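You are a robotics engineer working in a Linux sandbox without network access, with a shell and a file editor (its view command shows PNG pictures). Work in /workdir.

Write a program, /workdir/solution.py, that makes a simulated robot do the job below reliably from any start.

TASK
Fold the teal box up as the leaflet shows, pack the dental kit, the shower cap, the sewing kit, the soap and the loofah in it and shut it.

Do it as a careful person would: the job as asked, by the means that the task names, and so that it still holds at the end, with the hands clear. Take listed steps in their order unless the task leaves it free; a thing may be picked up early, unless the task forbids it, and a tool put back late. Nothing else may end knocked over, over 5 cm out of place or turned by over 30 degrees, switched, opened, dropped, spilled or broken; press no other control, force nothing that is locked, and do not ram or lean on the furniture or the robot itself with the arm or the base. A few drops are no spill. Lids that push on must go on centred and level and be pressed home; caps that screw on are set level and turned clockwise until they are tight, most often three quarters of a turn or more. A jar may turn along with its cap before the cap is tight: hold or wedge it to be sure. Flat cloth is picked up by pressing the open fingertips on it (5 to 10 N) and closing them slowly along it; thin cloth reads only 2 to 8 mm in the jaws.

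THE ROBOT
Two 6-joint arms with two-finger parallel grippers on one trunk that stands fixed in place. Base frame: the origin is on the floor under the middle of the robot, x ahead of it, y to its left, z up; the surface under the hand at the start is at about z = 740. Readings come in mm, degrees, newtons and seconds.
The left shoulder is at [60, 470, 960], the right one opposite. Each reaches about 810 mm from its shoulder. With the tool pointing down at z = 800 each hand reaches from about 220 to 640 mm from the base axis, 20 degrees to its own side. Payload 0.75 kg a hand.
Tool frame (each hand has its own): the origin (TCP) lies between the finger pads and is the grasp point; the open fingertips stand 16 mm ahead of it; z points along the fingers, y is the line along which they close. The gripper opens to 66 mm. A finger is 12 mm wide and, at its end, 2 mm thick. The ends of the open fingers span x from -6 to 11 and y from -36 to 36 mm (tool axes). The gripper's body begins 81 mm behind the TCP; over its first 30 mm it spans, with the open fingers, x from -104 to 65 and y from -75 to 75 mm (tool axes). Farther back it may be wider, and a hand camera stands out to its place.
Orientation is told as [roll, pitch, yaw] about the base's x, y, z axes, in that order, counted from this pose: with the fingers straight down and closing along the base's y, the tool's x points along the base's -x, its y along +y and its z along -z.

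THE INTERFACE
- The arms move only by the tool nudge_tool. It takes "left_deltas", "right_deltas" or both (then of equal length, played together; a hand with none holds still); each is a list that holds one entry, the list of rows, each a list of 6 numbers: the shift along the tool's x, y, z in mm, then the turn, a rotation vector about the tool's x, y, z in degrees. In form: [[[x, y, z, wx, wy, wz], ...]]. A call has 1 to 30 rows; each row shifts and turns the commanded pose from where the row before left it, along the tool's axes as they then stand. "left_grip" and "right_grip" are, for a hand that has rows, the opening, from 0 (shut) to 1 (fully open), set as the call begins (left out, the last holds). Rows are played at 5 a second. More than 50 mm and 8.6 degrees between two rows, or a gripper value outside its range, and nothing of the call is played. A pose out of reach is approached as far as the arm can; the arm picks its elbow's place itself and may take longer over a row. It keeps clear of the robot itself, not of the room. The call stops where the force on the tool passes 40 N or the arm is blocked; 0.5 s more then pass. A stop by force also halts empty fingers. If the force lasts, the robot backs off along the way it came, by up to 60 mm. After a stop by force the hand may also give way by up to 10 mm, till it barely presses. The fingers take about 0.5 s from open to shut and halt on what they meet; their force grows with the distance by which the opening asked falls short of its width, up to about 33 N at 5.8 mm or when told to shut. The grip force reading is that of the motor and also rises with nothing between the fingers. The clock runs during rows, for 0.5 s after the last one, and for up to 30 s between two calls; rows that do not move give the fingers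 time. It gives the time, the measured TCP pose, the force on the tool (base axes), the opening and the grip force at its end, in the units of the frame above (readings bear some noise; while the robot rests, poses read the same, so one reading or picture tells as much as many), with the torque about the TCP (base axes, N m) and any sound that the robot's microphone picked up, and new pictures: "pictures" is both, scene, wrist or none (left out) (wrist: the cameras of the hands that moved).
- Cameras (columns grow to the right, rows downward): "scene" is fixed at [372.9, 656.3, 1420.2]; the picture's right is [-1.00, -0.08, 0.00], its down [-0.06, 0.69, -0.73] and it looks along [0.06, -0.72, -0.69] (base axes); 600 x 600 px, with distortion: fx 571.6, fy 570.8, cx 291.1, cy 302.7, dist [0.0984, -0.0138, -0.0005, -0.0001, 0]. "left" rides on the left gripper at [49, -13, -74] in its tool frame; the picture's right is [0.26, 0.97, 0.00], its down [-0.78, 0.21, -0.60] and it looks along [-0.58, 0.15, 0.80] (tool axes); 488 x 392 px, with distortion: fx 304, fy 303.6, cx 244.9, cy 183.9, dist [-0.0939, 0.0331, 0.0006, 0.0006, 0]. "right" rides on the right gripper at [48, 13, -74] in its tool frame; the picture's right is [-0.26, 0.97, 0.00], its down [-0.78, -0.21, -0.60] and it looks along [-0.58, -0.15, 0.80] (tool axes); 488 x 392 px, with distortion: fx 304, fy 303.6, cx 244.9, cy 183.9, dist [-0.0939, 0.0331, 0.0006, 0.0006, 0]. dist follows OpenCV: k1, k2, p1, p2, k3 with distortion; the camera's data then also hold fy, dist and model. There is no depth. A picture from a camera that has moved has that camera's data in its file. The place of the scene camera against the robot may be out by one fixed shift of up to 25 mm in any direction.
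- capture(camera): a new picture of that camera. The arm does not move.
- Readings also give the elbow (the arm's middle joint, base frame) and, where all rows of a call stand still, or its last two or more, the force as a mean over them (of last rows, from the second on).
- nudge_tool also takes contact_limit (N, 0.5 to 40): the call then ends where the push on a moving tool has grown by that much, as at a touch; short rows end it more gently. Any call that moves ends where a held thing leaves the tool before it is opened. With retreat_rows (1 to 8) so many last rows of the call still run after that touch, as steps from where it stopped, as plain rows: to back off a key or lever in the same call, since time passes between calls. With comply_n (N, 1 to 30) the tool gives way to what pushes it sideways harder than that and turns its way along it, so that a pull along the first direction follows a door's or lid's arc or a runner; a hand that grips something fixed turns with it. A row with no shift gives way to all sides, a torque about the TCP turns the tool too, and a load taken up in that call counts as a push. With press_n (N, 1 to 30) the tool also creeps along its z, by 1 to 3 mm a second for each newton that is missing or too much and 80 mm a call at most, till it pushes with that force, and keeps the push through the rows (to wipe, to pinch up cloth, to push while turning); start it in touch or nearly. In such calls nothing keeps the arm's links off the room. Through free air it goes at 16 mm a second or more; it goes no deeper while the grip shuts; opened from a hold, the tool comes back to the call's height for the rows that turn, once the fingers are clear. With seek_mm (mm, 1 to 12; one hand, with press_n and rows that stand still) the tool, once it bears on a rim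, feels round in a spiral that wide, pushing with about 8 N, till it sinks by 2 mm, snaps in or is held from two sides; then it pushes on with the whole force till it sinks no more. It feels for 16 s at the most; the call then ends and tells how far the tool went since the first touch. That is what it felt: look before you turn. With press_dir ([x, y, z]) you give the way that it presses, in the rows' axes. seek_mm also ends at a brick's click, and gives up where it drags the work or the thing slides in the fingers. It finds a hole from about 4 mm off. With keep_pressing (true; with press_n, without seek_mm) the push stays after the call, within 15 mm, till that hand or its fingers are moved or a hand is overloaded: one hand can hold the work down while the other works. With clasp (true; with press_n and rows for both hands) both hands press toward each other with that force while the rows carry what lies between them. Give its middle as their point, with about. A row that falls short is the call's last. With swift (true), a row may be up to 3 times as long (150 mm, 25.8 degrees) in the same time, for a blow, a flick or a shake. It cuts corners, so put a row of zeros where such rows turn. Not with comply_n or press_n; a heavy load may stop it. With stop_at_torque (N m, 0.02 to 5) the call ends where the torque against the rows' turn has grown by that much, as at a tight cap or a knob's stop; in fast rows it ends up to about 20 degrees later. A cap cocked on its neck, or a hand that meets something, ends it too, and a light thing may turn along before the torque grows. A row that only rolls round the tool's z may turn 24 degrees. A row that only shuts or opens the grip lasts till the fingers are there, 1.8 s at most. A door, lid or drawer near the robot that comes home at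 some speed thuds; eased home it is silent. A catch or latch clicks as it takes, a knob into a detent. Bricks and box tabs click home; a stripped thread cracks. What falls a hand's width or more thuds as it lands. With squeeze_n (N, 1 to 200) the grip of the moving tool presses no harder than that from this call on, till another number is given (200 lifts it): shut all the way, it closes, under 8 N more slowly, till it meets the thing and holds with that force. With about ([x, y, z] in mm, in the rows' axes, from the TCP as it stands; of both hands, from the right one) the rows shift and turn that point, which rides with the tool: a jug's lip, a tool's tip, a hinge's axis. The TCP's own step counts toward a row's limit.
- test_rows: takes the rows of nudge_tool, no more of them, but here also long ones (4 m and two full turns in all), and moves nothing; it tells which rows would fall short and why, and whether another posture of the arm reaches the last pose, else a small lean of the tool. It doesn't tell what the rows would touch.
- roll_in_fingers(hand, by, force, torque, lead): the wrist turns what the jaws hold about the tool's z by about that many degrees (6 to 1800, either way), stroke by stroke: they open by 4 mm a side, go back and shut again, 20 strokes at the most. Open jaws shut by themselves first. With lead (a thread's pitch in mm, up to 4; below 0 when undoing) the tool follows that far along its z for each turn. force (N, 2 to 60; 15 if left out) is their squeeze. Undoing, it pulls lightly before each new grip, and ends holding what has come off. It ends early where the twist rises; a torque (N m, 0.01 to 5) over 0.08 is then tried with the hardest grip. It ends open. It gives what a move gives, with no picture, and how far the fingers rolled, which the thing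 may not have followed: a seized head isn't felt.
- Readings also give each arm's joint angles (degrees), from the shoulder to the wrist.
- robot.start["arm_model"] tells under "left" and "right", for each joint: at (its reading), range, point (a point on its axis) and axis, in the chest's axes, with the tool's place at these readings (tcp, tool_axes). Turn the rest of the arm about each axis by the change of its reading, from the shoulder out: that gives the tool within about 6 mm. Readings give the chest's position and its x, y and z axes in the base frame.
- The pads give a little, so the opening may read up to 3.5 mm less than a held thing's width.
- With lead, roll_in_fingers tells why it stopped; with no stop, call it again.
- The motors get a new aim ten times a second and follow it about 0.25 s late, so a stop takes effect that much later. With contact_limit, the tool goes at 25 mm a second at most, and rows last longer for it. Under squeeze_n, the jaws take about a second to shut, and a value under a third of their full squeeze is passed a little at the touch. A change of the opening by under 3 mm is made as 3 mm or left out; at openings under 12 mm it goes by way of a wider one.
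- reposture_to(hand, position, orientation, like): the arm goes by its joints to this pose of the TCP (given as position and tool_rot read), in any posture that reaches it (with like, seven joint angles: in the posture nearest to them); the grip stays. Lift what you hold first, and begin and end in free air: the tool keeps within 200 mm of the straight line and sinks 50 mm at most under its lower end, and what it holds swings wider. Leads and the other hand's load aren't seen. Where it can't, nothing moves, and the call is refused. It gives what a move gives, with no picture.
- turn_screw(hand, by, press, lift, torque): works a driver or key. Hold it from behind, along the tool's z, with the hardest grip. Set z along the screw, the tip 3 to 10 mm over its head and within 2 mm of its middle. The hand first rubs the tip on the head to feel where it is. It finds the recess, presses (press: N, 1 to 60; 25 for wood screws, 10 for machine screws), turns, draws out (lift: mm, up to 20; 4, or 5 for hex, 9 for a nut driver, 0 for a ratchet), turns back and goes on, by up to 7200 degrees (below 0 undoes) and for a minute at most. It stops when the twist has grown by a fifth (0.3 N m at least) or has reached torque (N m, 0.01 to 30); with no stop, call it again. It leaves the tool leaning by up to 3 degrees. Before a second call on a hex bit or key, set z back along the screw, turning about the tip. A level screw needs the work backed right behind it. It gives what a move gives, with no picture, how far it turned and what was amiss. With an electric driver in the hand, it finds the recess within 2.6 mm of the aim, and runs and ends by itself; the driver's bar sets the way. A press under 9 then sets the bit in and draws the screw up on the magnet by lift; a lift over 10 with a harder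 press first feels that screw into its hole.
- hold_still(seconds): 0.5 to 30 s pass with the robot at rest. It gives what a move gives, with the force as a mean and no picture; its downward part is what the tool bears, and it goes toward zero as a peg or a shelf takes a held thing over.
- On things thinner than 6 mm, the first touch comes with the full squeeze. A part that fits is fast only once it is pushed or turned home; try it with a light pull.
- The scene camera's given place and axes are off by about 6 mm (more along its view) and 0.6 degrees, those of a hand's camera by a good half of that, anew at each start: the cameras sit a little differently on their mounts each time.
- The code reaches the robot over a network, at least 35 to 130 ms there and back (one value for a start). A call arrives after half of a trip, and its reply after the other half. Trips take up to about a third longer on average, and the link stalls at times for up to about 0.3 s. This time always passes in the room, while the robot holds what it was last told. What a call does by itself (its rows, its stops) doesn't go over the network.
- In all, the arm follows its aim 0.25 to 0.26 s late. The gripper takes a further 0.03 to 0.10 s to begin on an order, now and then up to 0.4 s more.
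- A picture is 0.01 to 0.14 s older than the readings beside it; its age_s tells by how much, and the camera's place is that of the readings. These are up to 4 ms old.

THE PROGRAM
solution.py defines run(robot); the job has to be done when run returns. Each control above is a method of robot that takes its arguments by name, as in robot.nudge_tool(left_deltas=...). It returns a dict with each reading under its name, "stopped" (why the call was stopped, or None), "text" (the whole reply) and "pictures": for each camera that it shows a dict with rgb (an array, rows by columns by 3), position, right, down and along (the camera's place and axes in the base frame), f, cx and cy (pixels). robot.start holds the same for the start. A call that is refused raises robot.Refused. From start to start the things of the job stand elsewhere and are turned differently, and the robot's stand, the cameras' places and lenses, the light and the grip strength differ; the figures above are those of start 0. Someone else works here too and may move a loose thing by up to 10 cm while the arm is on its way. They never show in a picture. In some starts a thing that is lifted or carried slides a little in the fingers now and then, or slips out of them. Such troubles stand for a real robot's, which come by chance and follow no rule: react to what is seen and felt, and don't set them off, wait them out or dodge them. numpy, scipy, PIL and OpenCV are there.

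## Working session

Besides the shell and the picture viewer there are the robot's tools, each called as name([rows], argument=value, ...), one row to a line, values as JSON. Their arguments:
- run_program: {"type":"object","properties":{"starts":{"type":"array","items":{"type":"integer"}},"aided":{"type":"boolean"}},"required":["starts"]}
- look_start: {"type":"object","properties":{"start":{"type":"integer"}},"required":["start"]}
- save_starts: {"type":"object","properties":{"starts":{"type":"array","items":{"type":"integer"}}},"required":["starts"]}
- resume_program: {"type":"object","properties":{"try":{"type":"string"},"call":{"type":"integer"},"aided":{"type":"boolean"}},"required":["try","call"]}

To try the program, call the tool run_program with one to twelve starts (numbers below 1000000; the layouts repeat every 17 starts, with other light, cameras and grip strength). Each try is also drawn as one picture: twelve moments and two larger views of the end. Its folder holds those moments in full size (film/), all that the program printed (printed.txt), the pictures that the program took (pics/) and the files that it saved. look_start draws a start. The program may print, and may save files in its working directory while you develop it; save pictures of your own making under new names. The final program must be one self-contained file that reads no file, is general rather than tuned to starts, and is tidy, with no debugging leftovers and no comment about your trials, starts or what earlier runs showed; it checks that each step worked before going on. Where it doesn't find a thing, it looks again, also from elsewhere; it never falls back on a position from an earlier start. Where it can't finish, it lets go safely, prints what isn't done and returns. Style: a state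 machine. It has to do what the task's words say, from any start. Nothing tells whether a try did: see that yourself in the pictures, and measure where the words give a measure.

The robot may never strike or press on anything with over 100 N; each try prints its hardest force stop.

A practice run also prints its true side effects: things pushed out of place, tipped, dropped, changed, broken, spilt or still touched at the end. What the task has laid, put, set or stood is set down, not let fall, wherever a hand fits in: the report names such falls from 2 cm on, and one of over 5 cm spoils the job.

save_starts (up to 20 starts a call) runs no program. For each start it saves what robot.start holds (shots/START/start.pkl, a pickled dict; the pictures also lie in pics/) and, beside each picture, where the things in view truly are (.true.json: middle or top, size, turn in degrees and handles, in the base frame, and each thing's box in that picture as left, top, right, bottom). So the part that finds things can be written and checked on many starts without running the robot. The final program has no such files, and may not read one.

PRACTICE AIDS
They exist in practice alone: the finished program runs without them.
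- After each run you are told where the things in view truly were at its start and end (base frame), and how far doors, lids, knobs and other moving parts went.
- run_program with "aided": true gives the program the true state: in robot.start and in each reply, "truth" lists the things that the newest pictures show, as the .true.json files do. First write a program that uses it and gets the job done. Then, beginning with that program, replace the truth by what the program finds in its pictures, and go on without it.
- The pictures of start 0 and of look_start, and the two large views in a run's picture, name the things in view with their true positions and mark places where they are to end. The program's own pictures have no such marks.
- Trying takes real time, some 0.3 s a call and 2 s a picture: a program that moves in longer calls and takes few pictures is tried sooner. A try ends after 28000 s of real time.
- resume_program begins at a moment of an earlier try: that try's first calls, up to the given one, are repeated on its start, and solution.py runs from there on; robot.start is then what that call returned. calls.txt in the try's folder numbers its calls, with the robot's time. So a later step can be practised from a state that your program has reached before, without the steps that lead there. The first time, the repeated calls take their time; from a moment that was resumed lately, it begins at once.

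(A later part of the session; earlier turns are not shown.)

```bash
cd /workdir && cat src/p3_vision.py src/p7_pack.py
```

```text
# ------------------------------------------------------------------ seeing

def hulls(mask):
    """The mask with each patch filled out to its convex hull, over lettering."""
    filled = np.zeros(mask.shape, np.uint8)
    joined = cv2.morphologyEx(np.uint8(mask), cv2.MORPH_CLOSE, np.ones((5, 5)))
    for patch in cv2.findContours(joined, cv2.RETR_EXTERNAL, cv2.CHAIN_APPROX_SIMPLE)[0]:
        cv2.fillConvexPoly(filled, cv2.convexHull(patch), 1)
    return filled > 0


def grown(seeds, mask):
    """The seeds with those patches of the mask that consist of them to a good part."""
    _, labels = cv2.connectedComponents(np.uint8(seeds | mask), connectivity=4)
    share = np.bincount(labels.ravel(), seeds.ravel()) / np.maximum(np.bincount(labels.ravel()), 1)
    return seeds | (share > .12)[labels]


class View:
    """A picture freed of its lens's distortion."""

    def __init__(self, camera, picture, arm=None):
        self.camera = camera
        self.K = np.array([[picture['f'], 0, picture['cx']], [0, picture.get('fy', picture['f']), picture['cy']], [0, 0, 1.]])
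        rgb = cv2.undistort(np.ascontiguousarray(picture['rgb']), self.K, np.array(picture.get('dist', np.zeros(5)), float))
        self.rgb = cv2.GaussianBlur(rgb.astype(np.float32), (0, 0), .7)
        self.given = rigid(picture['position'], np.column_stack([picture[k] for k in ('right', 'down', 'along')]))
        if arm:
            self.q, self.mount = arm.q, inv(arm.reported) @ self.given
        self.maps = {}

    def pose(self, errors):
        """Where the camera truly is, given the errors of its mount (6) and of its arm's joints (6)."""
        if self.camera == 'scene':
            return self.given @ twist(errors)
        return fk(self.camera, self.q + errors[6:]) @ self.mount @ twist(errors)

    def project(self, pose, points):
        p = (points - pose[:3, 3]) @ (pose[:3, :3] @ self.K.T)
        return p[..., :2] / np.maximum(p[..., 2:], 1e-3)

    def painted(self, paint):
        """How strongly each pixel shows the paint, and its verdict: 1 this paint, -1 another, about 0 if it cannot be told."""
        if paint not in self.maps:
            hue, saturation, value = cv2.split(cv2.cvtColor(self.rgb, cv2.COLOR_RGB2HSV))
            warm = self.rgb[..., 0] - self.rgb[..., 2]
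            coloured = saturation * value > .25 * value + 5
            if paint is None:
                strength, mine = -value, (value < 110) & (warm > .22 * value + 2)
            else:
                strength = self.rgb @ np.float32(cosd(paint.hue - np.array([0, 120, 240])) * 2 / 3)
                mine = (abs(wrap(hue - paint.hue)) < paint.slack) & (saturation * value > paint.saturation * value + 4)
            other = (value > 110) | (warm > .2 * value + 2) | coloured
            if paint and paint.glossy:
                mine = grown(mine, (abs(wrap(hue - paint.hue)) < paint.slack) & (saturation > paint.saturation * np.interp(value, (170, 220), (1, .4))))
                other = np.where(other & (value < 230), 1, .2) * ~hulls(mine)
            self.maps[paint] = strength, np.where(mine, 1, -1. * other).astype(np.float32)
        return self.maps[paint]

    def warmth(self):
        """How yellow each pixel is; not a number on things that are dark or cold in colour."""
        warmth = np.log((self.rgb[..., 0] + 5) / (self.rgb[..., 2] + 5))
        return np.where((self.rgb.max(-1) > 70) & (warmth > 0), warmth, np.nan)

    def edges(self, paint, pose, points, out, search):
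        """The paint's borders near these silhouette points: which have one, where it is, and its normal (shorter from close by)."""
        strength, verdict = self.painted(paint)
        at = self.project(pose, points)
        normal = self.project(pose, points + .1 * out) - at
        coarse = np.clip(300 / norm(points - pose[:3, 3]), 1, 3)[:, None]
        normal *= coarse / (norm(normal)[:, None] + 1e-9)
        steps = np.arange(-search - 3, search + 3.1, .5)
        n = np.flatnonzero(((at > 0) & (at < verdict.shape[::-1])).all(1))
        x, y = np.moveaxis(at[n, None] + steps[:, None] * normal[n, None], -1, 0)
        s, v = map_coordinates(strength, [y, x], order=1), map_coordinates(verdict, [y, x], order=0)
        fall = s[:, 4:-8] - s[:, 8:-4]
        good = (v[:, :-12] > 0) & (v[:, 12:] < 0) & (fall > 6)
        good[:, 1:-1] &= (fall[:, 1:-1] >= fall[:, :-2]) & (fall[:, 1:-1] >= fall[:, 2:])
        good[:, [0, -1]] = False
        k = np.where(good, fall / (1 + abs(steps[6:-6]) / search), 0).argmax(1)
        found = np.flatnonzero(k)
        n, k = n[found], k[found]
        a, b, c = (fall[found, k + i] for i in (-1, 0, 1))
        offset = steps[k + 6] + .25 * (a - c) / (a - 2 * b + c - 1e-6)
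        return n, at[n] + offset[:, None] * normal[n], normal[n] / coarse[n] ** 2


class Sight:
    """Finds things in views, and the errors of the cameras' places along with them."""
    MOUNT, JOINTS, STAND = [4, 4, 7, .4, .4, .4], [1.5, .5, .5, 2, 2, 2], [15, 15, 15, .7, .7, .7]
    PRIOR = {'left': np.r_[MOUNT, JOINTS], 'right': np.r_[MOUNT, JOINTS], 'scene': np.array(STAND)}

    def __init__(self):
        self.errors = {camera: 0. * prior for camera, prior in self.PRIOR.items()}
        self.screen = None

    def pose(self, view):
        return view.pose(self.errors[view.camera])

    def unscreened(self, shape, eye, points):
        """Which of these points of an item are not hidden by the box, whose frames are the screen."""
        if shape not in ITEMS.values():
            return np.ones(len(points), bool)
        return ~BOX.covers(self.screen, eye, points - eye, .995)

    def match(self, judge, views, samples, state, radius, turn, step):
        """Tries places around a state; samples(state, eye) gives points where judge(view) should be high, and where low."""
        best = None
        for step in (step, step / 3):
            size = max(norm(np.concatenate(samples(state, self.pose(views[0])[:3, 3]))[:, :2] - state[:2]).mean(), step)
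            turns = np.linspace(-turn, turn, 2 * int(np.ceil(np.radians(turn) * size / step)) + 1)
            shifts = np.c_[grid(*[np.arange(-(radius // step), radius // step + 1) * step] * 2, [0])]
            score = np.zeros((len(turns), len(shifts)), np.float32)
            for view in views:
                pose = self.pose(view)
                blur = .4 * step * view.K[0, 0] / max(norm(state[:3] - pose[:3, 3]), 250)
                verdict = cv2.GaussianBlur(judge(view), (0, 0), blur)
                P = pose[:3, :3] @ view.K.T
                moved = np.float32((shifts + state[:3] - pose[:3, 3]) @ P)
                for sign, points in zip((1, -1), samples(state, pose[:3, 3])):
                    points = points[::1 + len(points) // 60] - state[:3]
                    for i, turned in enumerate(np.float32(apply(rot('z', turns), points) @ P)):
                        x, y, z = (moved[:, None, k] + turned[:, k] for k in range(3))
                        z = np.maximum(z, 1e-3)
                        score[i] += sign * cv2.remap(verdict, x / z, y / z, cv2.INTER_NEAREST).mean(1)
            i, j = np.unravel_index(score.argmax(), score.shape)
            state, best = state.copy(), score[i, j]
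            state[:2] += shifts[j, :2]
            state[3] += turns[i]
            radius, turn = step, min(turn, np.degrees(step / size))
        return state, best

    def find(self, shape, views, state, radius, turn, step):
        """The rough place of a shape within this radius and turn of a state, and how well it matches."""
        def samples(s, eye):
            frames = shape.frames(s)
            n, out = shape.silhouette(frames, eye)
            points = shape.rim_points(frames)[n]
            return points - .8 * step * out, points + .8 * step * out
        return self.match(lambda view: view.painted(shape.paint)[1], views, samples, state, radius, turn, step)

    def find_leaflet(self, views, state, radius, turn):
        face = [apply(LEAFLET_FACE, np.c_[p, np.zeros(len(p))]) for p in (LEAFLET_INK, LEAFLET_PAPER)]
        return self.match(lambda view: view.painted(LEAFLET_PAINT)[1], views, lambda s, eye: [apply(stand(s), p) for p in face], state, radius, turn, 9)

    def find_desk(self, views, state, things):
        """The table's middle and its heading away from the robot; things are the outlines of what lies on it."""
        def covered(view):
            mask = np.zeros(view.rgb.shape[:2], np.uint8)
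            for points in things:
                cv2.fillConvexPoly(mask, cv2.convexHull(np.int32(np.clip(view.project(self.pose(view), points), -9999, 9999))), 1)
            return mask

        def beside(view):
            return view.warmth()[cv2.dilate(covered(view), np.ones((61, 61))) > covered(view)]

        def judge(view):
            """High on the table, and low on walls and floor, which are yellower."""
            table = np.nanmedian(np.concatenate([beside(v) for v in views if v.camera == view.camera]))
            return np.float32(np.where(covered(view), .1, np.nan_to_num(np.clip(table + .15 - view.warmth(), -.25, .15))))

        def rim(half):
            return np.c_[np.r_[grid((-1, 1), np.linspace(-.95, .95, 15)), grid(np.linspace(-.95, .95, 14), (-1, 1))] * half, np.zeros(58)]

        for radius, turn, step in ((200, 35, 24), (12, 1, 6)):
            state = self.match(judge, views, lambda s, eye: [apply(stand(s), rim(DESK + d)) for d in (-step - 8, step + 8)], state, radius, turn, step)[0]
        return state

    def fit(self, shape, views, state, modes, searches, calibrate=False):
        """Fits a shape's silhouettes to the pictures, changing its state along the given modes.

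        Gives the state, the share of each mode's uncertainty that remains, and the number of rim points that agree.
        """
        cameras = list(self.errors) if calibrate else []
        z = np.concatenate([np.zeros(len(modes))] + [self.errors[c] / self.PRIOR[c] for c in cameras])
        cuts = np.cumsum([len(modes)] + [len(self.errors[c]) for c in cameras])

        def model(z):
            parts = np.split(z, cuts)
            errors = {**self.errors, **{c: e * self.PRIOR[c] for c, e in zip(cameras, parts[1:])}}
            frames = shape.frames(state + parts[0] @ modes)
            return frames, shape.rim_points(frames), [view.pose(errors[view.camera]) for view in views], errors

        def misses(z):
            _, points, poses, _ = model(z)
            return np.concatenate([((view.project(pose, points[n]) - at) * normal).sum(1)
                                   for view, pose, (n, at, normal) in zip(views, poses, seen)])

        for search in searches:
            frames, points, poses, _ = model(z)
            seen = []
            for view, pose in zip(views, poses):
                n, out = shape.silhouette(frames, pose[:3, 3])
                shown = self.unscreened(shape, pose[:3, 3], points[n] + 2 * out)
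                found, at, normal = view.edges(shape.paint, pose, points[n[shown]], out[shown], search)
                seen.append((n[shown][found], at, normal))
            r = misses(z)
            J = np.column_stack([(misses(z + dz) - r) / .01 for dz in .01 * np.eye(len(z))])
            step = 0 * z
            for _ in range(6):
                weight = .3 / (1 + ((r + J @ step) / max(search / 4, .7)) ** 2) / max(search / 4, 1)
                H = J.T @ (weight[:, None] * J) + np.eye(len(z))
                step = -np.linalg.solve(H, J.T @ (weight * r) + z)
            z = z + step
        self.errors = model(z)[3]
        return state + z[:len(modes)] @ modes, np.sqrt(np.diag(inv(H)))[:len(modes)], int((abs(r + J @ step) < 1.5).sum())

    def follow(self, shape, views, state, radius, turn, bends=[]):
        """Where a shape is now: near its last place, unless it fits clearly better elsewhere within the radius."""
        step = min(14, shape.outlines[0].max() / 3)
        fits = [self.fit(shape, views, guess, shape.modes(x=8, y=8, yaw=4) + bends, (24, 16, 10, 6, 4, 3))
                for guess in (state, self.find(shape, views, state, radius, turn, step)[0])]
        near, far = self.agreement(shape, views, [f[0] for f in fits])
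        return fits[int(far > near + max(.03 * abs(near), 2))]

    def agreement(self, shape, views, states):
        """For each state, the pixels of the shape's paint that it covers, less those of other colours."""
        scores = np.zeros(len(states))
        for view in views:
            pose, verdict = self.pose(view), view.painted(shape.paint)[1][2::6, 2::6]
            y, x = np.nonzero(verdict)
            rays = np.c_[6 * x + 2, 6 * y + 2, np.ones(len(x))] @ (pose[:3, :3] @ inv(view.K)).T
            level = pose[:3, 3] + rays * (states[0][2] + shape.thick - pose[2, 3]) / np.minimum(rays[:, 2:], -.01)
            weight = np.clip((pose[2, 3] - TABLE - 50) / 220, .2, 1) ** 2 * self.unscreened(shape, pose[:3, 3], level)
            scores += [weight * verdict[y, x] @ shape.covers(shape.frames(s), pose[:3, 3], rays) for s in states]
        return scores
# ------------------------------------------------------------------ packing

LONG_SLOTS = np.array([(0., 60)])
SHORT_SLOTS = grid((-42, 42), (16, -39))
PICK_PLAY, PUT_PLAY, STRETCHED = 18, 7, 9
FLOOR = (np.array([0, 5., 0]), np.array([91., 76, 0]))

Item = namedtuple('Item', 'shape state')
Transfer = namedtuple('Transfer', 'hand grip width goal direct')


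def item_grips(shape):
    """Poses that take an item by two of its sides, in its own frame, with the width between the jaws and a cost.

    Grips that lean or lie off the middle reach farther, and cost more than STRETCHED.
    """
    options = [(axis, roll, off, lean, flip) for axis in (0, 1) if shape.size[axis] < OPEN - 8
               for roll, off, lean, flip in itertools.product(range(-48, 49, 12), (0, .15, .3, .42)[:3 + is_long(shape)], (0, -13, 13), (0, 180))
               if (abs(roll) > 30 or not off and not lean) and (shape.size[axis] < 35 or not lean)]
    axis, roll, off, lean, flip = np.array(options).T
    width, length = shape.size[axis.astype(int)], shape.size[1 - axis.astype(int)]
    height = np.maximum(shape.size[2] / 2, 3 + 8 * cosd(roll) + 6 * abs(sind(roll))) + 18 * abs(sind(lean))
    poses = (rot('z', 90 * axis) @ shift(0, -off * length * np.sign(roll), height) @ rot('y', lean) @ rot('x', roll)
             @ ACROSS @ shift(z=8 - TIP) @ rot('z', flip))
    stretch = 20 * off + abs(lean) / 3
    return poses, width, abs(roll) / 8 + np.maximum(width - 48, 0) / 4 + stretch + STRETCHED * (stretch > 0)


def is_long(shape):
    return shape.size[0] > 100


def outline_points(shape):
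    return shape.rim[shape.rim[:, 2] == 0][::2] + [0, 0, shape.size[2] / 2]


def in_box(item, box, slack):
    """Whether an item lies within the box, clear of where wings and flap go."""
    points = apply(inv(stand(box)) @ stand(item.state), outline_points(item.shape))
    return (abs(points - FLOOR[0])[:, :2] < FLOOR[1][:2] + slack).all()


def straddles(room, hand, poses, opening, blocks):
    """The room (mm) for a hand that comes straight down to these poses among the blocks."""
    margin = room.free(hand, poses, opening, False)
    for z in (0, 20, 45):
        ok = margin >= ENOUGH
        raised = shift(z=z) @ poses[ok]
        margin[ok] = np.minimum(margin[ok], np.minimum(reach(hand, raised, room.offsets[hand]), 11 + 2 * gap(placed(hand_balls(opening), raised), blocks)))
    return margin


def leeway(item, box, packed, places):
    """The room around an item at these places in the box."""
    points = apply(places, outline_points(item.shape))
    walls = (FLOOR[1][:2] - abs(apply(inv(stand(box)), points) - FLOOR[0])[..., :2]).min((1, 2))
    return np.minimum(walls, gap((points, 0), packed))


def berths(item, box, packed, reserved):
    """Free places for an item on the floor of the box, each with a cost; the long slot may be reserved."""
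    slots = LONG_SLOTS if is_long(item.shape) else SHORT_SLOTS
    offsets = grid(range(-12, 13, 6), range(-12, 13, 3), range(0, 360, 90))
    if len(slots) == 1:
        offsets = grid((-10, 0, 10), (-10, -6, -3, 0, 3), (0, 180))
    elif reserved:
        packed = packed + [(stand(box) @ shift(*LONG_SLOTS[0]), np.array([75., 24, 30]))]
    x, y, yaw = np.concatenate([offsets + [*slot, 0] for slot in slots]).T
    places = stand(box) @ shift(x, y, 3) @ rot('z', yaw)
    clear = leeway(item, box, packed, places)
    turned = yaw % 180 > 0
    near_flap = np.maximum(np.where(turned, *item.shape.size[:2]) / 2 - y - 60, 0)
    cost = .8 * np.tile(norm(offsets[:, :2]), len(slots)) + 8 * turned + near_flap - np.minimum(clear, 8) + y / (4 if reserved else -40)
    return places[clear >= 4], cost[clear >= 4]


def piles(item, box, packed):
    """Places for an item on top of those that lie on the floor of the box, each with a cost."""
    tops = np.array([pose @ shift(z=half[2]) for pose, half in packed if pose[2, 3] - half[2] < TABLE + 4]).reshape(-1, 1, 4, 4)
    places = (tops @ rot('z', np.arange(0, 360, 30))).reshape(-1, 4, 4)
    clear = leeway(item, box, packed, places)
    return places[clear >= 4], -np.minimum(clear, 20)[clear >= 4] / 3


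def ratings(room, shape, blocks, places, play, wanted=True):
    """How well each hand, with each (wanted) grip, gets at an item at each of the places."""
    grips, widths, costs = item_grips(shape)
    margins = np.zeros((len(HANDS), len(grips), len(places)))
    for h, k in np.argwhere(np.broadcast_to(wanted, margins.shape[:2])):
        margins[h, k] = straddles(room, HANDS[h], places @ grips[k], min(OPEN, widths[k] + play), blocks)
    return np.where(margins >= ENOUGH, np.minimum(margins, 20) - costs[:, None] / 2, -np.inf)


def picks(room, shape, blocks, pose):
    """The ratings for taking an item from this pose; a hand stretches only if it has to."""
    rating = ratings(room, shape, blocks, pose[None], PICK_PLAY)
    plain = item_grips(shape)[2][:, None] < STRETCHED
    return np.where(plain | ~(np.isfinite(rating) & plain).any(1, keepdims=True), rating, -np.inf)


def slot_share(room, item, blocks, stopovers, box, places):
    """For each place of the box, the share of its slots to which an item can be taken; half counts if it needs a new grip."""
    shape, pose, card = item.shape, stand(item.state), BOX.blocks(box, ['base'])
    grips, widths, costs = item_grips(shape)
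    slots = LONG_SLOTS if is_long(shape) else SHORT_SLOTS
    spots = shift(*slots.T, 3)[:, None] @ rot('z', np.arange(0, 360, 180 if is_long(shape) else 90))
    direct = np.isfinite(picks(room, shape, blocks, pose)[..., 0])
    there = np.isfinite(ratings(room, shape, blocks, stopovers, PICK_PLAY, direct | (costs < STRETCHED)))
    regripped = (there & there[direct].any(0)).any(-1)
    open_way = np.zeros(direct.shape + (len(places),), bool)
    for h, k in np.argwhere(direct):
        centres, radii = arm_balls(HANDS[h], pose @ grips[k], hand_balls(OPEN))
        open_way[h, k] = np.minimum(*(gap((apply(inv(places), centres + [0, 0, z]), radii), card) for z in (0, 50))) > 12
    share = np.zeros((len(places), len(slots)))
    for h, k in np.argwhere(direct | regripped):
        poses = spots @ grips[k]
        worth = (1 - costs[k] / 60) * np.where(open_way[h, k], 1, .5 * regripped[h, k] * open_way.any((0, 1)))
        for slot, turn in np.argwhere(gap(placed(hand_balls(widths[k] + PUT_PLAY), poses), card) > 2):
            todo = np.flatnonzero(share[:, slot] < worth)
            todo = todo[straddles(room, HANDS[h], places[todo] @ poses[slot, turn], OPEN, []) > ENOUGH + 4]
            share[todo, slot] = worth[todo]
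    return share.mean(1)


def transfer(room, item, blocks, goals, costs, stopovers):
    """The best way to take an item to one of the goals or, failing that, to a stopover from which it can be done."""
    grips, widths, grip_costs = item_grips(item.shape)
    pick = picks(room, item.shape, blocks, stand(item.state))
    score = pick + ratings(room, item.shape, blocks, goals, PUT_PLAY, np.isfinite(pick[..., 0])) - costs
    direct = np.isfinite(score).any()
    if np.isfinite(pick).any() and not direct:
        put = ratings(room, item.shape, blocks, goals, PUT_PLAY, grip_costs < STRETCHED) - costs
        goals, there = stopovers, ratings(room, item.shape, blocks, stopovers, PICK_PLAY, np.isfinite(pick[..., 0]) | np.isfinite(put).any(-1))
        onward = (there + put.max(-1, keepdims=True, initial=-np.inf)).max((0, 1))
        score = pick + there + onward - norm(goals[:, :2, 3] - item.state[:2]) / 60
    if np.isfinite(score).any():
        h, k, n = np.unravel_index(score.argmax(), score.shape)
        return Transfer(HANDS[h], grips[k], widths[k], goals[n], direct)
```

```bash
cd /workdir && cat devjob.py dream.py cfg.json dev_solution.py ed.py bg.sh shuts.py flow.sh
```

```text
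"""Development wrapper round the job: logs truth against estimates, saves and resumes."""
import sys, time, pickle, json, os, traceback
import prog, rec
from prog import *
CFG = json.load(open('/workdir/cfg.json'))
NAMES = {'front': 'front wall', 'top': 'wall top', 'inner': 'inner wall', 'back': 'back wall', 'right': 'right side', 'left': 'left side'}
def short(n): return ''.join(w[0] for w in n.split('_')) if '_' in n else n[:2] if n != 'left' and n != 'right' else n[0].upper()
def tname(n, truth):
    k = NAMES.get(n, n.replace('_', ' '))
    return k if k in truth else next((t for t in truth if t.endswith(k.split()[-1]) and t.startswith(k.split()[0]) or t == 'lid ' + k), k)
class Stop(Exception): pass
class Dev(Job):
    def __init__(s, r):
        s.r = r; s.troubles = 0
        if r.start.get('time', 1) > 0:
            d = min((pickle.load(open('/workdir/runs/%s.pkl' % f, 'rb')) for f in CFG['resume']), key=lambda d: sum(norm(np.subtract(t['centre'], d['truth'].get(n, t)['centre'])) for n, t in r.now.items() if 'centre' in t)); r.calls = d.pop('calls'); r.truth = d.pop('truth'); s.__dict__.update(d)
            s.hands.robot = r; s.state = getattr(s, CFG.get('state', 'choose')); s.tries = Counter()
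            s.items = {n: Item(ITEMS[n], st) for n, st in s.items.items()}
            exec(CFG.get('patch', ''))
        else: super().__init__(r)
        move = s.hands.move
        def logged(paths, loads={}, grips={}, **o):
            try: return move(paths, loads, grips, **o)
            except Blocked as b: print('      STOP', b); raise
            finally: s.show(paths)
        s.hands.move = logged
    def angles(s, now=True):
        T = s.r.now if now else s.r.truth
        return ' '.join('%s=%.0f' % (short(n), T[tname(n, T)]['now']) for n in BOX.names[1:] if abs(T.get(tname(n, T), {}).get('now', 0)) > 1.5)
    def show(s, paths):
        F = stand(s.box) if s.box is not None else np.eye(4); out = []
        if getattr(s, 'frame', None) is not None: F = F @ s.frame
        for h in paths:
            a = s.hands.arm[h]; R = s.hands.readings
            out.append('%s%s e%s F%s g%.0f' % (h[0].upper(), np.round(apply(inv(F) @ a.pose(), MID)).astype(int), np.round(a.error() @ F[:3, :3]).astype(int), np.round(np.array(R[h + '_wrist_force']) @ F[:3, :3]).astype(int), a.width))
        b = s.r.now.get('teal box'); heard = [l for l in s.hands.readings['text'].split('\n') if 'heard' in l]
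        print('     ', s.r.calls, ' '.join(' '.join(out).split()).replace('[ ', '['), b and '%d,%d,%d/%d/%d' % (*b['centre'], b['yaw'], b['tilt']), s.angles(), *heard)
    def watch_box(s, views, rivals=()):
        s.r.seen.append((s.r.calls, len(views), s.box.copy(), list(rivals), 'look')); old = s.box; super().watch_box(views, rivals); d = norm((s.box - old)[[0, 1, 3]] * [1, 1, 3]); b = s.r.truth.get('teal box'); T = s.r.truth
        if b: print('   see', s.r.calls, 'box', s.box[[0, 1, 3, 4]], 'err', s.box[:2] - b['centre'][:2], '%.1f' % wrap(s.box[3] - b['yaw']), 'tilt', b['tilt'], 'moved %.0f' % d,
                    ' '.join('%s=%.0f/%.0f' % (short(n), s.box[BOX.index(n)], t) for n in BOX.names[1:] for t in [T.get(tname(n, T), {}).get('now', 0)] if max(abs(t), abs(s.box[BOX.index(n)])) > 2.5))
        return d
    def check_box(s, views):
        s.r.seen.append((s.r.calls, len(views), s.box.copy(), [], 'check')); ok = super().check_box(views)
        if not ok: print('the box seems moved')
        return ok
    def watch_item(s, name, views, radius):
        ok = super().watch_item(name, views, radius); t = s.r.truth.get(name); st = s.items[name].state
        print('   see', s.r.calls, name, ok, st[:4], t and ('err', st[:2] - t['centre'][:2], round((st[3] - t['yaw'] + 90) % 180 - 90, 1), t['centre'][2], t['tilt']))
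        return ok
    def look_at_board(s, expected):
        super().look_at_board(expected); t = s.r.truth.get('sundries board')
        print('   see', s.r.calls, 'board', s.board[:4], t and ('err', s.board[:2] - t['centre'][:2], round((s.board[3] - t['yaw'] + 90) % 180 - 90, 1)))
    def perform(s, hand, stroke, place, press):
        s.frame = stroke.frame
        try: return super().perform(hand, stroke, place, press)
        finally: s.frame = None
    def save(s):
        d = {k: v for k, v in s.__dict__.items() if k not in ('r', 'state', 'step', 'plan', 'troubles')}
        h = s.hands; keep = h.robot, h.__dict__.pop('move'), h.views, h.readings; h.robot, h.views, h.readings = None, [], dict(h.readings, pictures={})
        d.update(calls=s.r.calls, truth=s.r.truth, items={n: i.state for n, i in s.items.items()})
        pickle.dump(d, open('job%d.pkl' % s.r.calls, 'wb')); h.robot, h.move, h.views, h.readings = keep
    def run(s):
        t0 = time.time()
        while s.state:
            n = s.state.__name__
            if n in ('choose', 'pack'): s.save()
            if n not in ('choose', 'prepare'):
                p = s.plan if n == 'fold' else None
                print('==', s.r.calls, 't%.0f' % s.hands.readings['time'], 'real%.0f' % (time.time() - t0), n, *((s.step.name, p.hand, 'margin %.0f' % p.margin) if p else ()))
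            if set(CFG.get('until', ['never'])) <= s.done or time.time() - t0 > CFG.get('real', 1e9): break
            try: s.state = s.state()
            except Failed as trouble:
                s.troubles += 1; s.state = s.recover(trouble)
            if s.troubles > CFG.get('troubles', 99) or max(v for k, v in [*s.tries.items(), ('fold', 0)] if 'fold' in k) > CFG.get('folds', 99): break
        print('== end', s.r.calls, 't%.0f' % s.hands.readings['time'], 'real%.0f' % (time.time() - t0), sorted(s.done))
def run(robot):
    r = rec.Rec(robot); out = sys.stdout; sys.stdout = open('out.txt', 'w', buffering=1)
    try: Dev(r).run()
    except Exception: traceback.print_exc(file=sys.stdout)
    finally: r.dump(); sys.stdout = out
"""The state machine on a kinematic robot with ideal perception and ideal folds."""
import os, sys, time, pickle, traceback
import prog
from prog import *
from fake import Fake
from world import BOX as BX, BOARD as BD, LEAF, desk
np.set_printoptions(precision=0, suppress=True, linewidth=200)
LAY = pickle.load(open('layouts.pkl', 'rb'))
Arm.setpoint = lambda s, M, load: fk(s.name, ik(s.name, M) - s.offsets)
Hands.capture = lambda s, *c: (setattr(s.robot, 'pics', s.robot.pics + len(c)), [])[1]
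Sight.fit = lambda s, shape, views, state, *a: (state, 0, 999)
Sight.follow = lambda s, shape, views, state, *a: (state.copy(), 0, 999)
Sight.agreement = lambda s, shape, views, states: np.zeros(len(states))
class Robot(Fake):
    pics = 0
    def nudge_tool(s, **k):
        r = super().nudge_tool(**k)
        for h in HANDS:
            if k.get(h + '_grip') == 0:
                s.w[h] = 2.5
                if k.get('squeeze_n') == ITEM_SQUEEZE:
                    it = min(s.job.items.values(), key=lambda i: norm(i.state[:3] - s.job.hands.arm[h].aim[:3, 3]))
                    s.w[h] = it.shape.size[int(abs(stand(it.state)[:3, 1] @ s.cmd[h][:3, 1]) > .7)] - 2
            s.low = min(getattr(s, 'low', 99), reach(h, s.cmd[h], 0))
            if reach(h, s.cmd[h], 0) < 8: s.job.say('LOW%.0f' % reach(h, s.cmd[h], 0))
        s.clicks = 1
        return dict(s.reply(), text='click')
class Dream(Job):
    def survey(s):
        rng = np.random.default_rng(s.n); s.offs = {h: rng.uniform(-1, 1, 6) * [1.4, .3, .4, 2.7, 3.3, 3.5] * (s.n > 16) for h in HANDS}
        for h in HANDS: s.hands.arm[h].offsets = s.offs[h]; s.hands.arm[h].aim = s.hands.arm[h].pose()
        n = s.n % 17; s.box = BOX.state(x=BX[n][0], y=BX[n][1], yaw=BX[n][2]); s.board = BOARD.state(x=BD[n][0], y=BD[n][1], yaw=BD[n][2])
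        for name, shape in ITEMS.items():
            t = LAY[n][1].get(name)
            if t: s.items[name] = Item(shape, shape.state(x=t['centre'][0], y=t['centre'][1], z=748, yaw=t['yaw']))
            else: s.done.add(name); s.say('NO ' + name)
        s.room = Room(desk(n), np.array([*LEAF[n][:2], TABLE, LEAF[n][2]]), s.offs); s.refresh_room(); s.board_home = s.board.copy()
        return s.choose
    def choose(s):
        if set(sum(STAGES, [])) <= s.done and not getattr(s, 'kept', 0):
            s.kept = 1; st = s.state; s.state = s.step = s.plan = None; pickle.dump(s, open('/workdir/dreams/%d.pkl' % s.n, 'wb')); s.state = st
        return super().choose()
    def say(s, t): s.log.append(t)
    def push_board(s, goal, tol): s.say('board%s' % (goal[:2] - s.board[:2])); r = super().push_board(goal, tol); s.say('left%.0f' % r); return r
    def slide_along(s, hand, path, press, push):
        super().slide_along(hand, path, press, push); s.say('%s:%s%.0f' % ('drag' if press > 5 else 'push', hand[0], np.degrees(np.arccos(-path[0][2, 2]))))
        if press == 3:
            d = path[-1][:2, 3] - path[0][:2, 3]; d *= 1 - 12 / norm(d); s.board[:2] += d
            for it in s.items.values(): it.state[:2] += d * (it.state[2] > 747)
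    def move_box(s):
        r = super().move_box(); s.say('->%s' % s.box[[0, 1, 3, 4]]); return r
    def set_out(s):
        r = super().set_out(); s.say('=>%s' % s.box[[0, 1, 3]]); return r
    def fold(s):
        s.say('%s:%s%.0f' % (''.join(w[0] for w in s.step.name.split('_')), s.plan.hand[0].upper(), s.plan.margin)); return super().fold()
    def put(s, n, way):
        super().put(n, way); s.say(n[:2] + ':' + way.hand[0] + '%.0f' % np.degrees(np.arccos(-way.grip[2, 2] * .99999)) + ('' if in_box(s.items[n], s.box, 4) else '~'))
    def pinch_along(s, hand, path): s.say(hand[0] + '>'); super().pinch_along(hand, path)
    def recover(s, t): s.say('TROUBLE(%s)' % t); return super().recover(t)
if __name__ == '__main__':
    import io, contextlib
    for arg in sys.argv[1:]:
        n = int(arg.split('start')[-1].split(':')[0].split('m')[0])
        r = Robot(n % 17); t = time.time(); j = Dream(r); r.job = j; j.n = n; j.log = []
        if ':' in arg:
            d = pickle.load(open('/workdir/runs/%s/job%s.pkl' % tuple(arg.split(':')), 'rb')); hands = d.pop('hands'); j.__dict__.update(d); j.kept = 1; j.tries = Counter(); j.state = j.choose
            j.items = {k: Item(ITEMS[k], s) for k, s in j.items.items()}
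            for h in HANDS: j.hands.arm[h].offsets = hands.arm[h].offsets; j.hands.arm[h].aim = j.hands.arm[h].pose()
        elif os.environ.get('PACK') or 'm' in arg:
            j = pickle.load(open('/workdir/dreams/%d.pkl' % n, 'rb')); r = j.hands.robot; j.state = j.choose; j.log = []
            for k, v in Dream(Robot(0)).__dict__.items(): j.__dict__.setdefault(k, v)
            j.items = {k: Item(ITEMS[k], s.state) for k, s in j.items.items()}
        if 'm' in arg:
            rng = np.random.default_rng([n, int(arg.split('m')[1])])
            while True:
                name = list(j.items)[rng.integers(len(j.items))]; shape, st = j.items[name]; a = rng.uniform(0, 360)
                new = st + np.r_[rng.uniform(30, 100) * np.array([cosd(a), sind(a)]), 0, rng.uniform(-20, 20), 0]
                if BOARD.bears(j.board, new[:3]) and gap((apply(stand(new), outline_points(shape)), 0), j.item_blocks(name)) > 3: break
            j.items[name] = Item(shape, new); j.say('MOVED %s %s' % (name[:2], (new - st)[:2]))
        n = arg
        try:
            with contextlib.redirect_stdout(io.StringIO()): j.run()
        except Exception: traceback.print_exc()
        print(n, ' '.join(j.log).replace('. ', ' ').replace('.]', ']').replace('  ', ' '), '| DONE' if 'shut' in j.done else '| FAIL', 'sim %.0f calls %d pics %d cpu %.0f low %.0f' % (r.t, r.calls // 2, r.pics, time.time() - t, r.low), flush=True)
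{"troubles": 8, "folds": 5, "real": 3600}
import os, sys
os.environ['OMP_NUM_THREADS'] = os.environ['OPENBLAS_NUM_THREADS'] = '1'
sys.path.insert(0, '/workdir')
from devjob import run
import glob
def path(f): return glob.glob('/workdir/src/%s_*.py' % f)[0] if len(f) == 2 else '/workdir/' + f
def sub(f, *pairs):
    f = path(f); s = open(f).read()
    for a, b in zip(pairs[::2], pairs[1::2]):
        assert s.count(a) == 1, (f, s.count(a), a[:70])
        s = s.replace(a, b)
    open(f, 'w').write(s)
def block(f, start, end, new):
    f = path(f); s = open(f).read(); assert s.count(start) == 1, (f, s.count(start), start)
    i = s.index(start); j = s.index(end, i + 1) if end else len(s)
    open(f, 'w').write(s[:i] + new + s[j:])
#!/bin/bash
# bg.sh layouts... : dream in the background (2 at a time) from a frozen copy; results in /workdir/dream.txt
mkdir -p /tmp/dr && cp /workdir/{prog,dream,fake,world}.py /workdir/layouts.pkl /tmp/dr/ && cd /tmp/dr || exit 1
export OMP_NUM_THREADS=1 OPENBLAS_NUM_THREADS=1
echo "$@" | tr ' ' '\n' | nohup nice -n 19 xargs -P ${P:-2} -n 1 python3 dream.py > /workdir/dream.txt 2>&1 &
[ -n "$WAIT" ] && wait && cat /workdir/dream.txt
import sys, glob, re
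for d in sorted(sum((glob.glob('runs/%s*' % a) for a in sys.argv[1:]), [])):
    T = open(d + '/out.txt').read()
    for part in T.split('\n== ')[1:]:
        head = part.split('\n')[0].split()
        if head[3:5] == ['fold', 'shut']:
            h = 'R' if head[5] == 'left' else 'L'
            L = [l for l in part.split('\n') if re.match(r'      \d', l)]
            H = [m for l in L for m in re.findall(h + r'(\[[^]]*\]) e(\[[^]]*\])', l)]
            fl = [re.findall(r'fl=(\d+)', l) for l in L]
            last = [l for l in part.split('\n') if 'see' in l][-1]
            print(d[5:], head[0], h, *H[1][1:], *H[2][1:], *H[3], '|', *[x[1] for x in H[6:13:3]], '| fl', ' '.join(f[0] if f else '-' for f in fl[7:16]), '|', ' '.join(re.findall(r'(?:ba|li)=\S+', last)), *[l[:30] for l in part.split('\n') if l.startswith('shut')])
#!/bin/bash
# flow.sh NNN : one paragraph for each start of a run
for d in /workdir/runs/$1*; do echo "## $(basename $d)"; grep -v -E '^      [0-9]|^   see|^      STOP' $d/out.txt | sed -E 's/^== ([0-9]+) t[0-9]+ real[0-9]+ (fold )?/\1:/; s/ (left|right) margin /(\1 /; s/\((l|r)[a-z]+ ([0-9]+)/(\1\2)/; s/ \(the readings are.*//; s/; the commanded pose.*//; s/the force on the tool passed its limit at/F/; s/right_/r/g; s/left_/l/g; s/front_ear/fe/g; s/back_ear/be/g; s/move_box/mv/; s/^Not done.*/GAVE UP/' | cut -c1-160 | tr '\n' ' '; echo; done
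```

```bash
cd /workdir && ls runs | grep 083; tail -n 22 runs/083*44/out.txt | cut -c1-230; python3 shuts.py 080 082 083 | cut -c1-220
```

```text
083_start17
083_start37
083_start39
083_start40
083_start43
083_start44
083_start46
083_start50
      725 L[-139 1 137] e[2 1 -3] F[2 0 3] g66 R[-165 -58 57] e[0 2 -2] F[1 0 21] g1 355,152,742/-47/1 fr=90 to=95 in=84 li=53 fl=60 R=90 rw=97 L=90 lw=98
      726 L[-120 4 124] e[1 2 -2] F[-1 0 4] g66 R[-165 -59 57] e[0 1 -2] F[-2 -1 22] g1 355,152,741/-47/0 fr=90 to=95 in=84 li=58 fl=69 R=90 rw=97 L=90 lw=98
      727 L[-119 3 115] e[2 2 -2] F[-2 2 4] g58 R[-165 -59 57] e[0 1 -2] F[2 -1 21] g1 355,152,741/-47/0 fr=90 to=95 in=84 li=67 fl=80 R=90 rw=97 L=90 lw=98
      728 L[-118 2 108] e[1 1 -2] F[-4 7 2] g50 R[-165 -59 57] e[0 1 -2] F[2 1 21] g1 355,152,741/-47/0 fr=90 to=95 in=84 li=69 fl=107 R=90 rw=97 L=90 lw=98
      729 L[-119 -2 102] e[3 -2 1] F[-2 8 3] g50 R[-165 -59 57] e[0 1 -2] F[2 1 22] g1 355,152,741/-47/0 fr=90 to=95 in=84 li=70 fl=109 R=90 rw=97 L=90 lw=98
      730 L[-123 -2 92] e[3 -1 1] F[-2 2 4] g50 R[-165 -59 57] e[0 1 -2] F[1 2 22] g1 355,152,741/-47/0 fr=90 to=95 in=84 li=74 fl=109 R=90 rw=96 L=90 lw=98
      731 L[-129 -1 68] e[1 0 1] F[-1 7 3] g50 R[-165 -59 57] e[0 1 -2] F[2 1 21] g1 355,152,741/-47/0 fr=90 to=95 in=84 li=82 fl=109 R=90 rw=96 L=90 lw=97
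      732 L[-143 -1 68] e[-3 0 1] F[-2 -6 -2] g66 R[-165 -58 57] e[0 2 -2] F[-1 -1 23] g0 355,152,741/-47/0 fr=90 to=95 in=84 li=84 fl=93 R=90 rw=96 L=90 lw=97
      733 L[-146 0 71] e[-4 0 1] F[-1 -7 -2] g66 R[-165 -58 57] e[0 2 -2] F[-1 -1 23] g0 355,152,741/-47/0 fr=89 to=95 in=84 li=86 fl=91 R=90 rw=96 L=90 lw=97
      734 R[-166 -56 58] e[-1 4 0] F[-5 -1 3] g1 356,152,741/-47/0 fr=90 to=95 in=84 li=86 fl=91 R=90 rw=96 L=90 lw=97
      735 R[-195 -87 142] e[-2 1 -3] F[0 0 -4] g1 356,152,741/-47/0 fr=90 to=95 in=84 li=86 fl=91 R=90 rw=96 L=90 lw=97
      736 L[-146 1 69] e[-5 0 3] F[-1 -1 4] g66 356,152,741/-47/0 fr=90 to=95 in=84 li=88 fl=91 R=90 rw=96 L=90 lw=97
      737 L[-146 -3 68] e[-5 -4 9] F[0 6 23] g66 358,148,741/-48/0 fr=90 to=95 in=84 li=88 fl=90 R=90 rw=96 L=90 lw=97
      738 L[-146 -3 68] e[-5 -4 9] F[0 6 22] g66 358,148,741/-48/0 fr=90 to=95 in=84 li=88 fl=90 R=90 rw=96 L=90 lw=97
      739 L[-145 -1 69] e[-4 -2 3] F[-1 1 -5] g66 358,148,741/-48/0 fr=90 to=95 in=84 li=88 fl=90 R=90 rw=96 L=90 lw=97
      740 L[-144 0 150] e[-4 -1 2] F[0 -1 -4] g66 358,148,741/-48/0 fr=90 to=95 in=84 li=88 fl=90 R=90 rw=96 L=90 lw=97
      741 L[-158 18 168] e[-3 -2 1] F[5 0 -2] g66 R[121 -106 219] e[0 -2 1] F[-1 -13 -2] g66 358,148,741/-48/0 fr=90 to=95 li=88 fl=90 R=90 rw=96 L=90 lfe=89 lbe=89 lw=97
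   see 744 box [369.6 154.8 312.1   0. ] err [11.6  6.8] 0.1 tilt 0 moved 13 fr=90/90 to=90/95 in=90/84 ba=96/87 li=79/88 fl=84/90 R=90/90 rfe=90/90 rbe=90/87 rw=94/96 L=90/90 lfe=90/90 lbe=90/89 lw=94/97
== 744 t1255 real1942 finish
      745 L[-237 253 171] e[-2 -1 -3] F[-4 -5 -1] g66 R[459 -469 244] e[0 0 0] F[5 4 2] g66 358,148,741/-48/0 to=95 in=84 ba=87 li=88 fl=90 rw=96 L=90 lw=97
The box is folded, packed and shut.
== end 745 t1262 real1946 ['back', 'dental kit', 'flap', 'front', 'inner', 'inspection', 'left', 'left_back_ear', 'left_front_ear', 'left_wing', 'loofah', 'right', 'right_back_ear', 'right_front_ear', 'right_wing', 'sewing kit', '
080_start19 626 R [2 -1 2] [-2 1 0] [43 -78 56] [-2 2 -2] | [2 2 -3] [2 1 -2] [2 0 -2] | fl 68 83 108 108 107 106 92 90 91 | ba=83/87 li=92/88
080_start21 545 R [-1 0 0] [1 0 -1] [47 -80 55] [2 0 -3] | [0 -3 -4] [0 -3 -4] [0 -3 -4] | fl 70 83 105 109 110 110 92 89 87 | ba=97/88 li=83/93
080_start24 572 L [-1 0 1] [0 -1 0] [-18 -79 56] [-2 1 -2] | [1 2 -2] [1 4 -2] [1 3 -2] | fl 70 84 112 109 107 105 93 91 86 | ba=86/88 li=97/94
080_start25 705 R [0 0 -1] [-1 -1 0] [45 -80 57] [0 0 -2] | [0 0 -2] [-16 -1 -29] [0 -2 -1] | fl 68 84 78 70 66 66 66 62 | ba=44/43 li=55/33 shut: the box has slipped from
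080_start25 727 R [-1 -1 0] [0 1 -1] [47 -77 57] [2 2 -1] | [3 -4 -2] [3 -5 -3] [3 -5 -3] | fl - - - - - - - - - | ba=44/42 li=30/32
080_start25 756 R [2 0 -1] [-3 -1 0] [43 -80 55] [-2 -1 -3] | [-1 2 -3] [0 2 -3] [-1 2 -3] | fl 66 92 118 119 118 118 102 104 112 | ba=83/88 li=95/93
080_start28 589 R [-1 -1 1] [0 2 0] [47 -77 57] [2 3 -1] | [3 -2 -2] [3 -2 -2] [3 -2 -2] | fl 72 84 109 110 109 109 100 104 107 | ba=82/87 li=89/86 shut: stopped in row 3 (left h
080_start28 619 R [0 -1 1] [1 1 0] [49 -77 58] [4 3 0] | [3 -4 0] [3 -3 0] | fl 88 86 86 86 86 86 86 86 | ba=83/88 li=96/94
080_start31 701 R [0 0 0] [-1 0 0] [46 -79 58] [1 1 -1] | [1 -1 -1] [2 -1 -1] [2 -1 -1] | fl 68 83 110 109 109 106 92 90 87 | ba=96/88 li=84/93
080_start32 600 R [1 0 -1] [-1 1 1] [45 -78 56] [0 2 -2] | [2 0 -2] [2 0 -2] [2 0 -2] | fl 60 70 85 108 111 111 111 92 89 | ba=96/88 li=84/93
082_start34 611 R [-1 1 1] [0 -1 1] [48 -80 56] [3 0 -2] | [1 -3 -2] [0 -5 -2] [0 -5 -2] | fl 72 80 106 109 109 108 92 90 92 | ba=82/87 li=92/88
082_start40 698 R [-1 -1 -1] [2 2 1] [48 -77 56] [3 3 -3] | [3 -6 -4] [3 -5 -4] [3 -6 -4] | fl 69 85 114 114 114 114 100 104 111 | ba=64/48 li=36/52 shut: stopped in row 7 (right 
082_start40 773 R [0 0 0] [0 -1 1] [47 -79 55] [2 1 -3] | [1 -2 -3] [1 -2 -3] [1 -2 -3] | fl - - - - - - - - - | ba=17/14 li=43/47
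082_start40 803 R [1 -1 0] [-2 -1 0] [45 -80 55] [-1 0 -3] | [0 1 -3] [0 1 -3] [-2 -2 1] | fl - - - - - - - 66 66 | ba=16/13 li=43/47 shut: the box has slipped from
082_start40 827 R [2 -2 0] [-3 0 1] [43 -78 54] [-2 1 -4] | [1 2 -4] [1 2 -4] [-1 -2 -2] | fl - - - - - - - 66 66 | ba=16/13 li=44/47 shut: the box has slipped from
082_start40 850 R [1 0 1] [-2 -1 -1] [14 -79 55] [-1 -1 -3] | [0 1 -3] [0 1 -3] [0 1 -3] | fl 66 66 66 66 66 72 68 68 68 | ba=24/13 li=75/77 shut: the flap stands on the w
082_start40 876 R [-1 -2 0] [1 0 0] [47 -78 55] [2 0 -3] | [0 -2 -4] [0 -2 -4] [0 -2 -4] | fl 99 104 109 67 67 - - 67 - | ba=24/22 li=74/77
082_start43 845 R [-2 3 2] [2 -5 1] [-42 -87 54] [3 -7 -5] | [-8 -4 -5] [-13 4 -29] [-3 0 2] | fl 65 70 70 68 64 64 64 60 | ba=40/43 li=34/31 shut: the box has slipped from
082_start43 867 R [0 -2 2] [-2 2 2] [-48 -76 54] [-3 3 -5] | [3 3 -5] [3 3 -5] [3 3 -5] | fl 61 78 106 106 106 104 101 103 108 | ba=82/87 li=95/91
083_start17 566 L [0 -2 1] [1 0 0] [-46 -77 54] [0 1 -4] | [1 0 -4] [2 1 -4] [1 1 -4] | fl 68 86 114 113 112 111 100 100 100 | ba=84/88 li=95/94
083_start37 654 R [2 -2 1] [-1 4 3] [16 -80 64] [1 -1 5] | [2 2 2] [2 2 2] [2 2 2] | fl 60 60 70 88 112 112 110 108 105 | ba=86/88 li=94/95
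083_start40 655 R [0 0 2] [0 1 3] [47 -77 62] [2 1 4] | [2 -3 3] [2 -3 3] [2 -3 3] | fl 60 70 88 117 116 114 114 92 92 | ba=99/88 li=82/95
083_start43 745 R [-1 1 0] [2 -1 1] [-15 -78 59] [0 1 1] | [1 2 -4] [1 2 -4] [1 2 -4] | fl 58 58 69 84 113 114 113 112 108 | ba=91/87 li=82/85 shut: out of reach
083_start43 777 R [3 0 2] [-2 1 1] [-18 -79 53] [-3 0 -5] | [0 3 -5] [-7 1 11] | fl 86 86 86 86 86 86 | ba=91/88 li=88/93 shut: out of reach
083_start44 714 R [3 1 2] [-3 -1 1] [43 -79 57] [-2 0 -1] | [0 2 -2] [0 1 -2] [0 1 -2] | fl 69 80 107 109 109 109 93 91 91 | ba=96/87 li=79/88
083_start50 628 R [-2 -1 0] [2 0 0] [48 -77 58] [3 1 -1] | [1 -3 -1] [1 -3 -1] [1 -3 -1] | fl 69 86 111 115 115 115 93 92 92 | ba=96/88 li=96/93
```

```bash
cd /workdir && cat rec.py | head -50; ls runs/083_start44 | grep -v job | head -20; grep -E "^   see.*(kit|cap|soap|loofah)" runs/083_start44/out.txt | tail -n 5 | cut -c1-200;  grep -E "^   see.*box" runs/083_start44/out.txt | tail -n 3 | cut -c1-200
```

```text
"""Development wrapper: records replies, logs truth, saves and resumes the job."""
import sys, pickle, time, cv2, numpy as np, traceback
np.set_printoptions(precision=1, suppress=True, linewidth=220)
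class Rec:
    def __init__(s, robot):
        s.robot, s.start, s.Refused, s.log, s.truth, s.calls, s.t0 = robot, robot.start, robot.Refused, [], {}, 0, time.time()
        s.seen = []; s.keep('start', {}, robot.start)
    def keep(s, name, args, r):
        s.now = {t['name'].replace('teal box ', ''): t for t in r.get('truth') or []}; s.truth.update(s.now)
        pics = {c: dict(p, rgb=cv2.imencode('.png', p['rgb'])[1]) for c, p in (r.get('pictures') or {}).items()}
        s.log.append((s.calls, name, args, dict(r, pictures=pics), time.time() - s.t0))
    def __getattr__(s, name):
        def call(**args):
            r = getattr(s.robot, name)(**args); s.calls += 1; s.keep(name, args, r); return r
        return call
    def dump(s): pickle.dump(s.log, open('rec.pkl', 'wb')); pickle.dump(s.seen, open('seen.pkl', 'wb'))
def load(d, pics=True):
    log = pickle.load(open(f'/workdir/runs/{d}/rec.pkl', 'rb'))
    for l in log * pics:
        for p in l[3]['pictures'].values(): p['rgb'] = cv2.imdecode(p['rgb'], 1)
    return log
calls.txt
film
film.png
out.txt
pics
printed.txt
rec.pkl
seen.pkl
solution.py
   see 701 dental kit True [308.7  88.  743.    0.6] ('err', array([ 3.7, -1. ]), np.float64(-0.4), 753.0, 0)
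   see 701 shower cap True [270.7 187.8 743.  -85.9] ('err', array([ 3.7, -0.2]), np.float64(0.1), 753.0, 0)
   see 701 sewing kit True [325.2 121.8 743.   -5.1] ('err', array([ 4.2, -2.2]), np.float64(-1.1), 765.0, 59)
   see 701 soap True [348.9 198.9 743.  -91.2] ('err', array([ 3.9, -0.1]), np.float64(-0.2), 752.0, 0)
   see 701 loofah True [351.1 152.  743.   -1.5] ('err', array([ 5.1, -1. ]), np.float64(0.5), 754.0, 0)
   see 701 box [310.2 150.2 181.1   0. ] err [4.2 2.2] 0.1 tilt 0 moved 1 fr=90/89 to=90/90 in=90/89 ba=31/33 fl=58/60 R=90/90 rfe=90/90 rbe=90/87 rw=98/97 L=90/89 lfe=90/90 lbe=90/89 lw=98/98
   see 714 box [357.9 150.2 312.6   0. ] err [ 1.9 -1.8] -0.4 tilt 0 moved 2 fr=90/89 to=90/90 in=90/89 ba=30/33 fl=60/60 R=90/90 rfe=90/90 rbe=90/87 rw=96/97 L=90/89 lfe=90/90 lbe=90/89 lw=97/98
   see 744 box [369.6 154.8 312.1   0. ] err [11.6  6.8] 0.1 tilt 0 moved 13 fr=90/90 to=90/95 in=90/84 ba=96/87 li=79/88 fl=84/90 R=90/90 rfe=90/90 rbe=90/87 rw=94/96 L=90/90 lfe=90/90 lbe=90/89 lw=9
```

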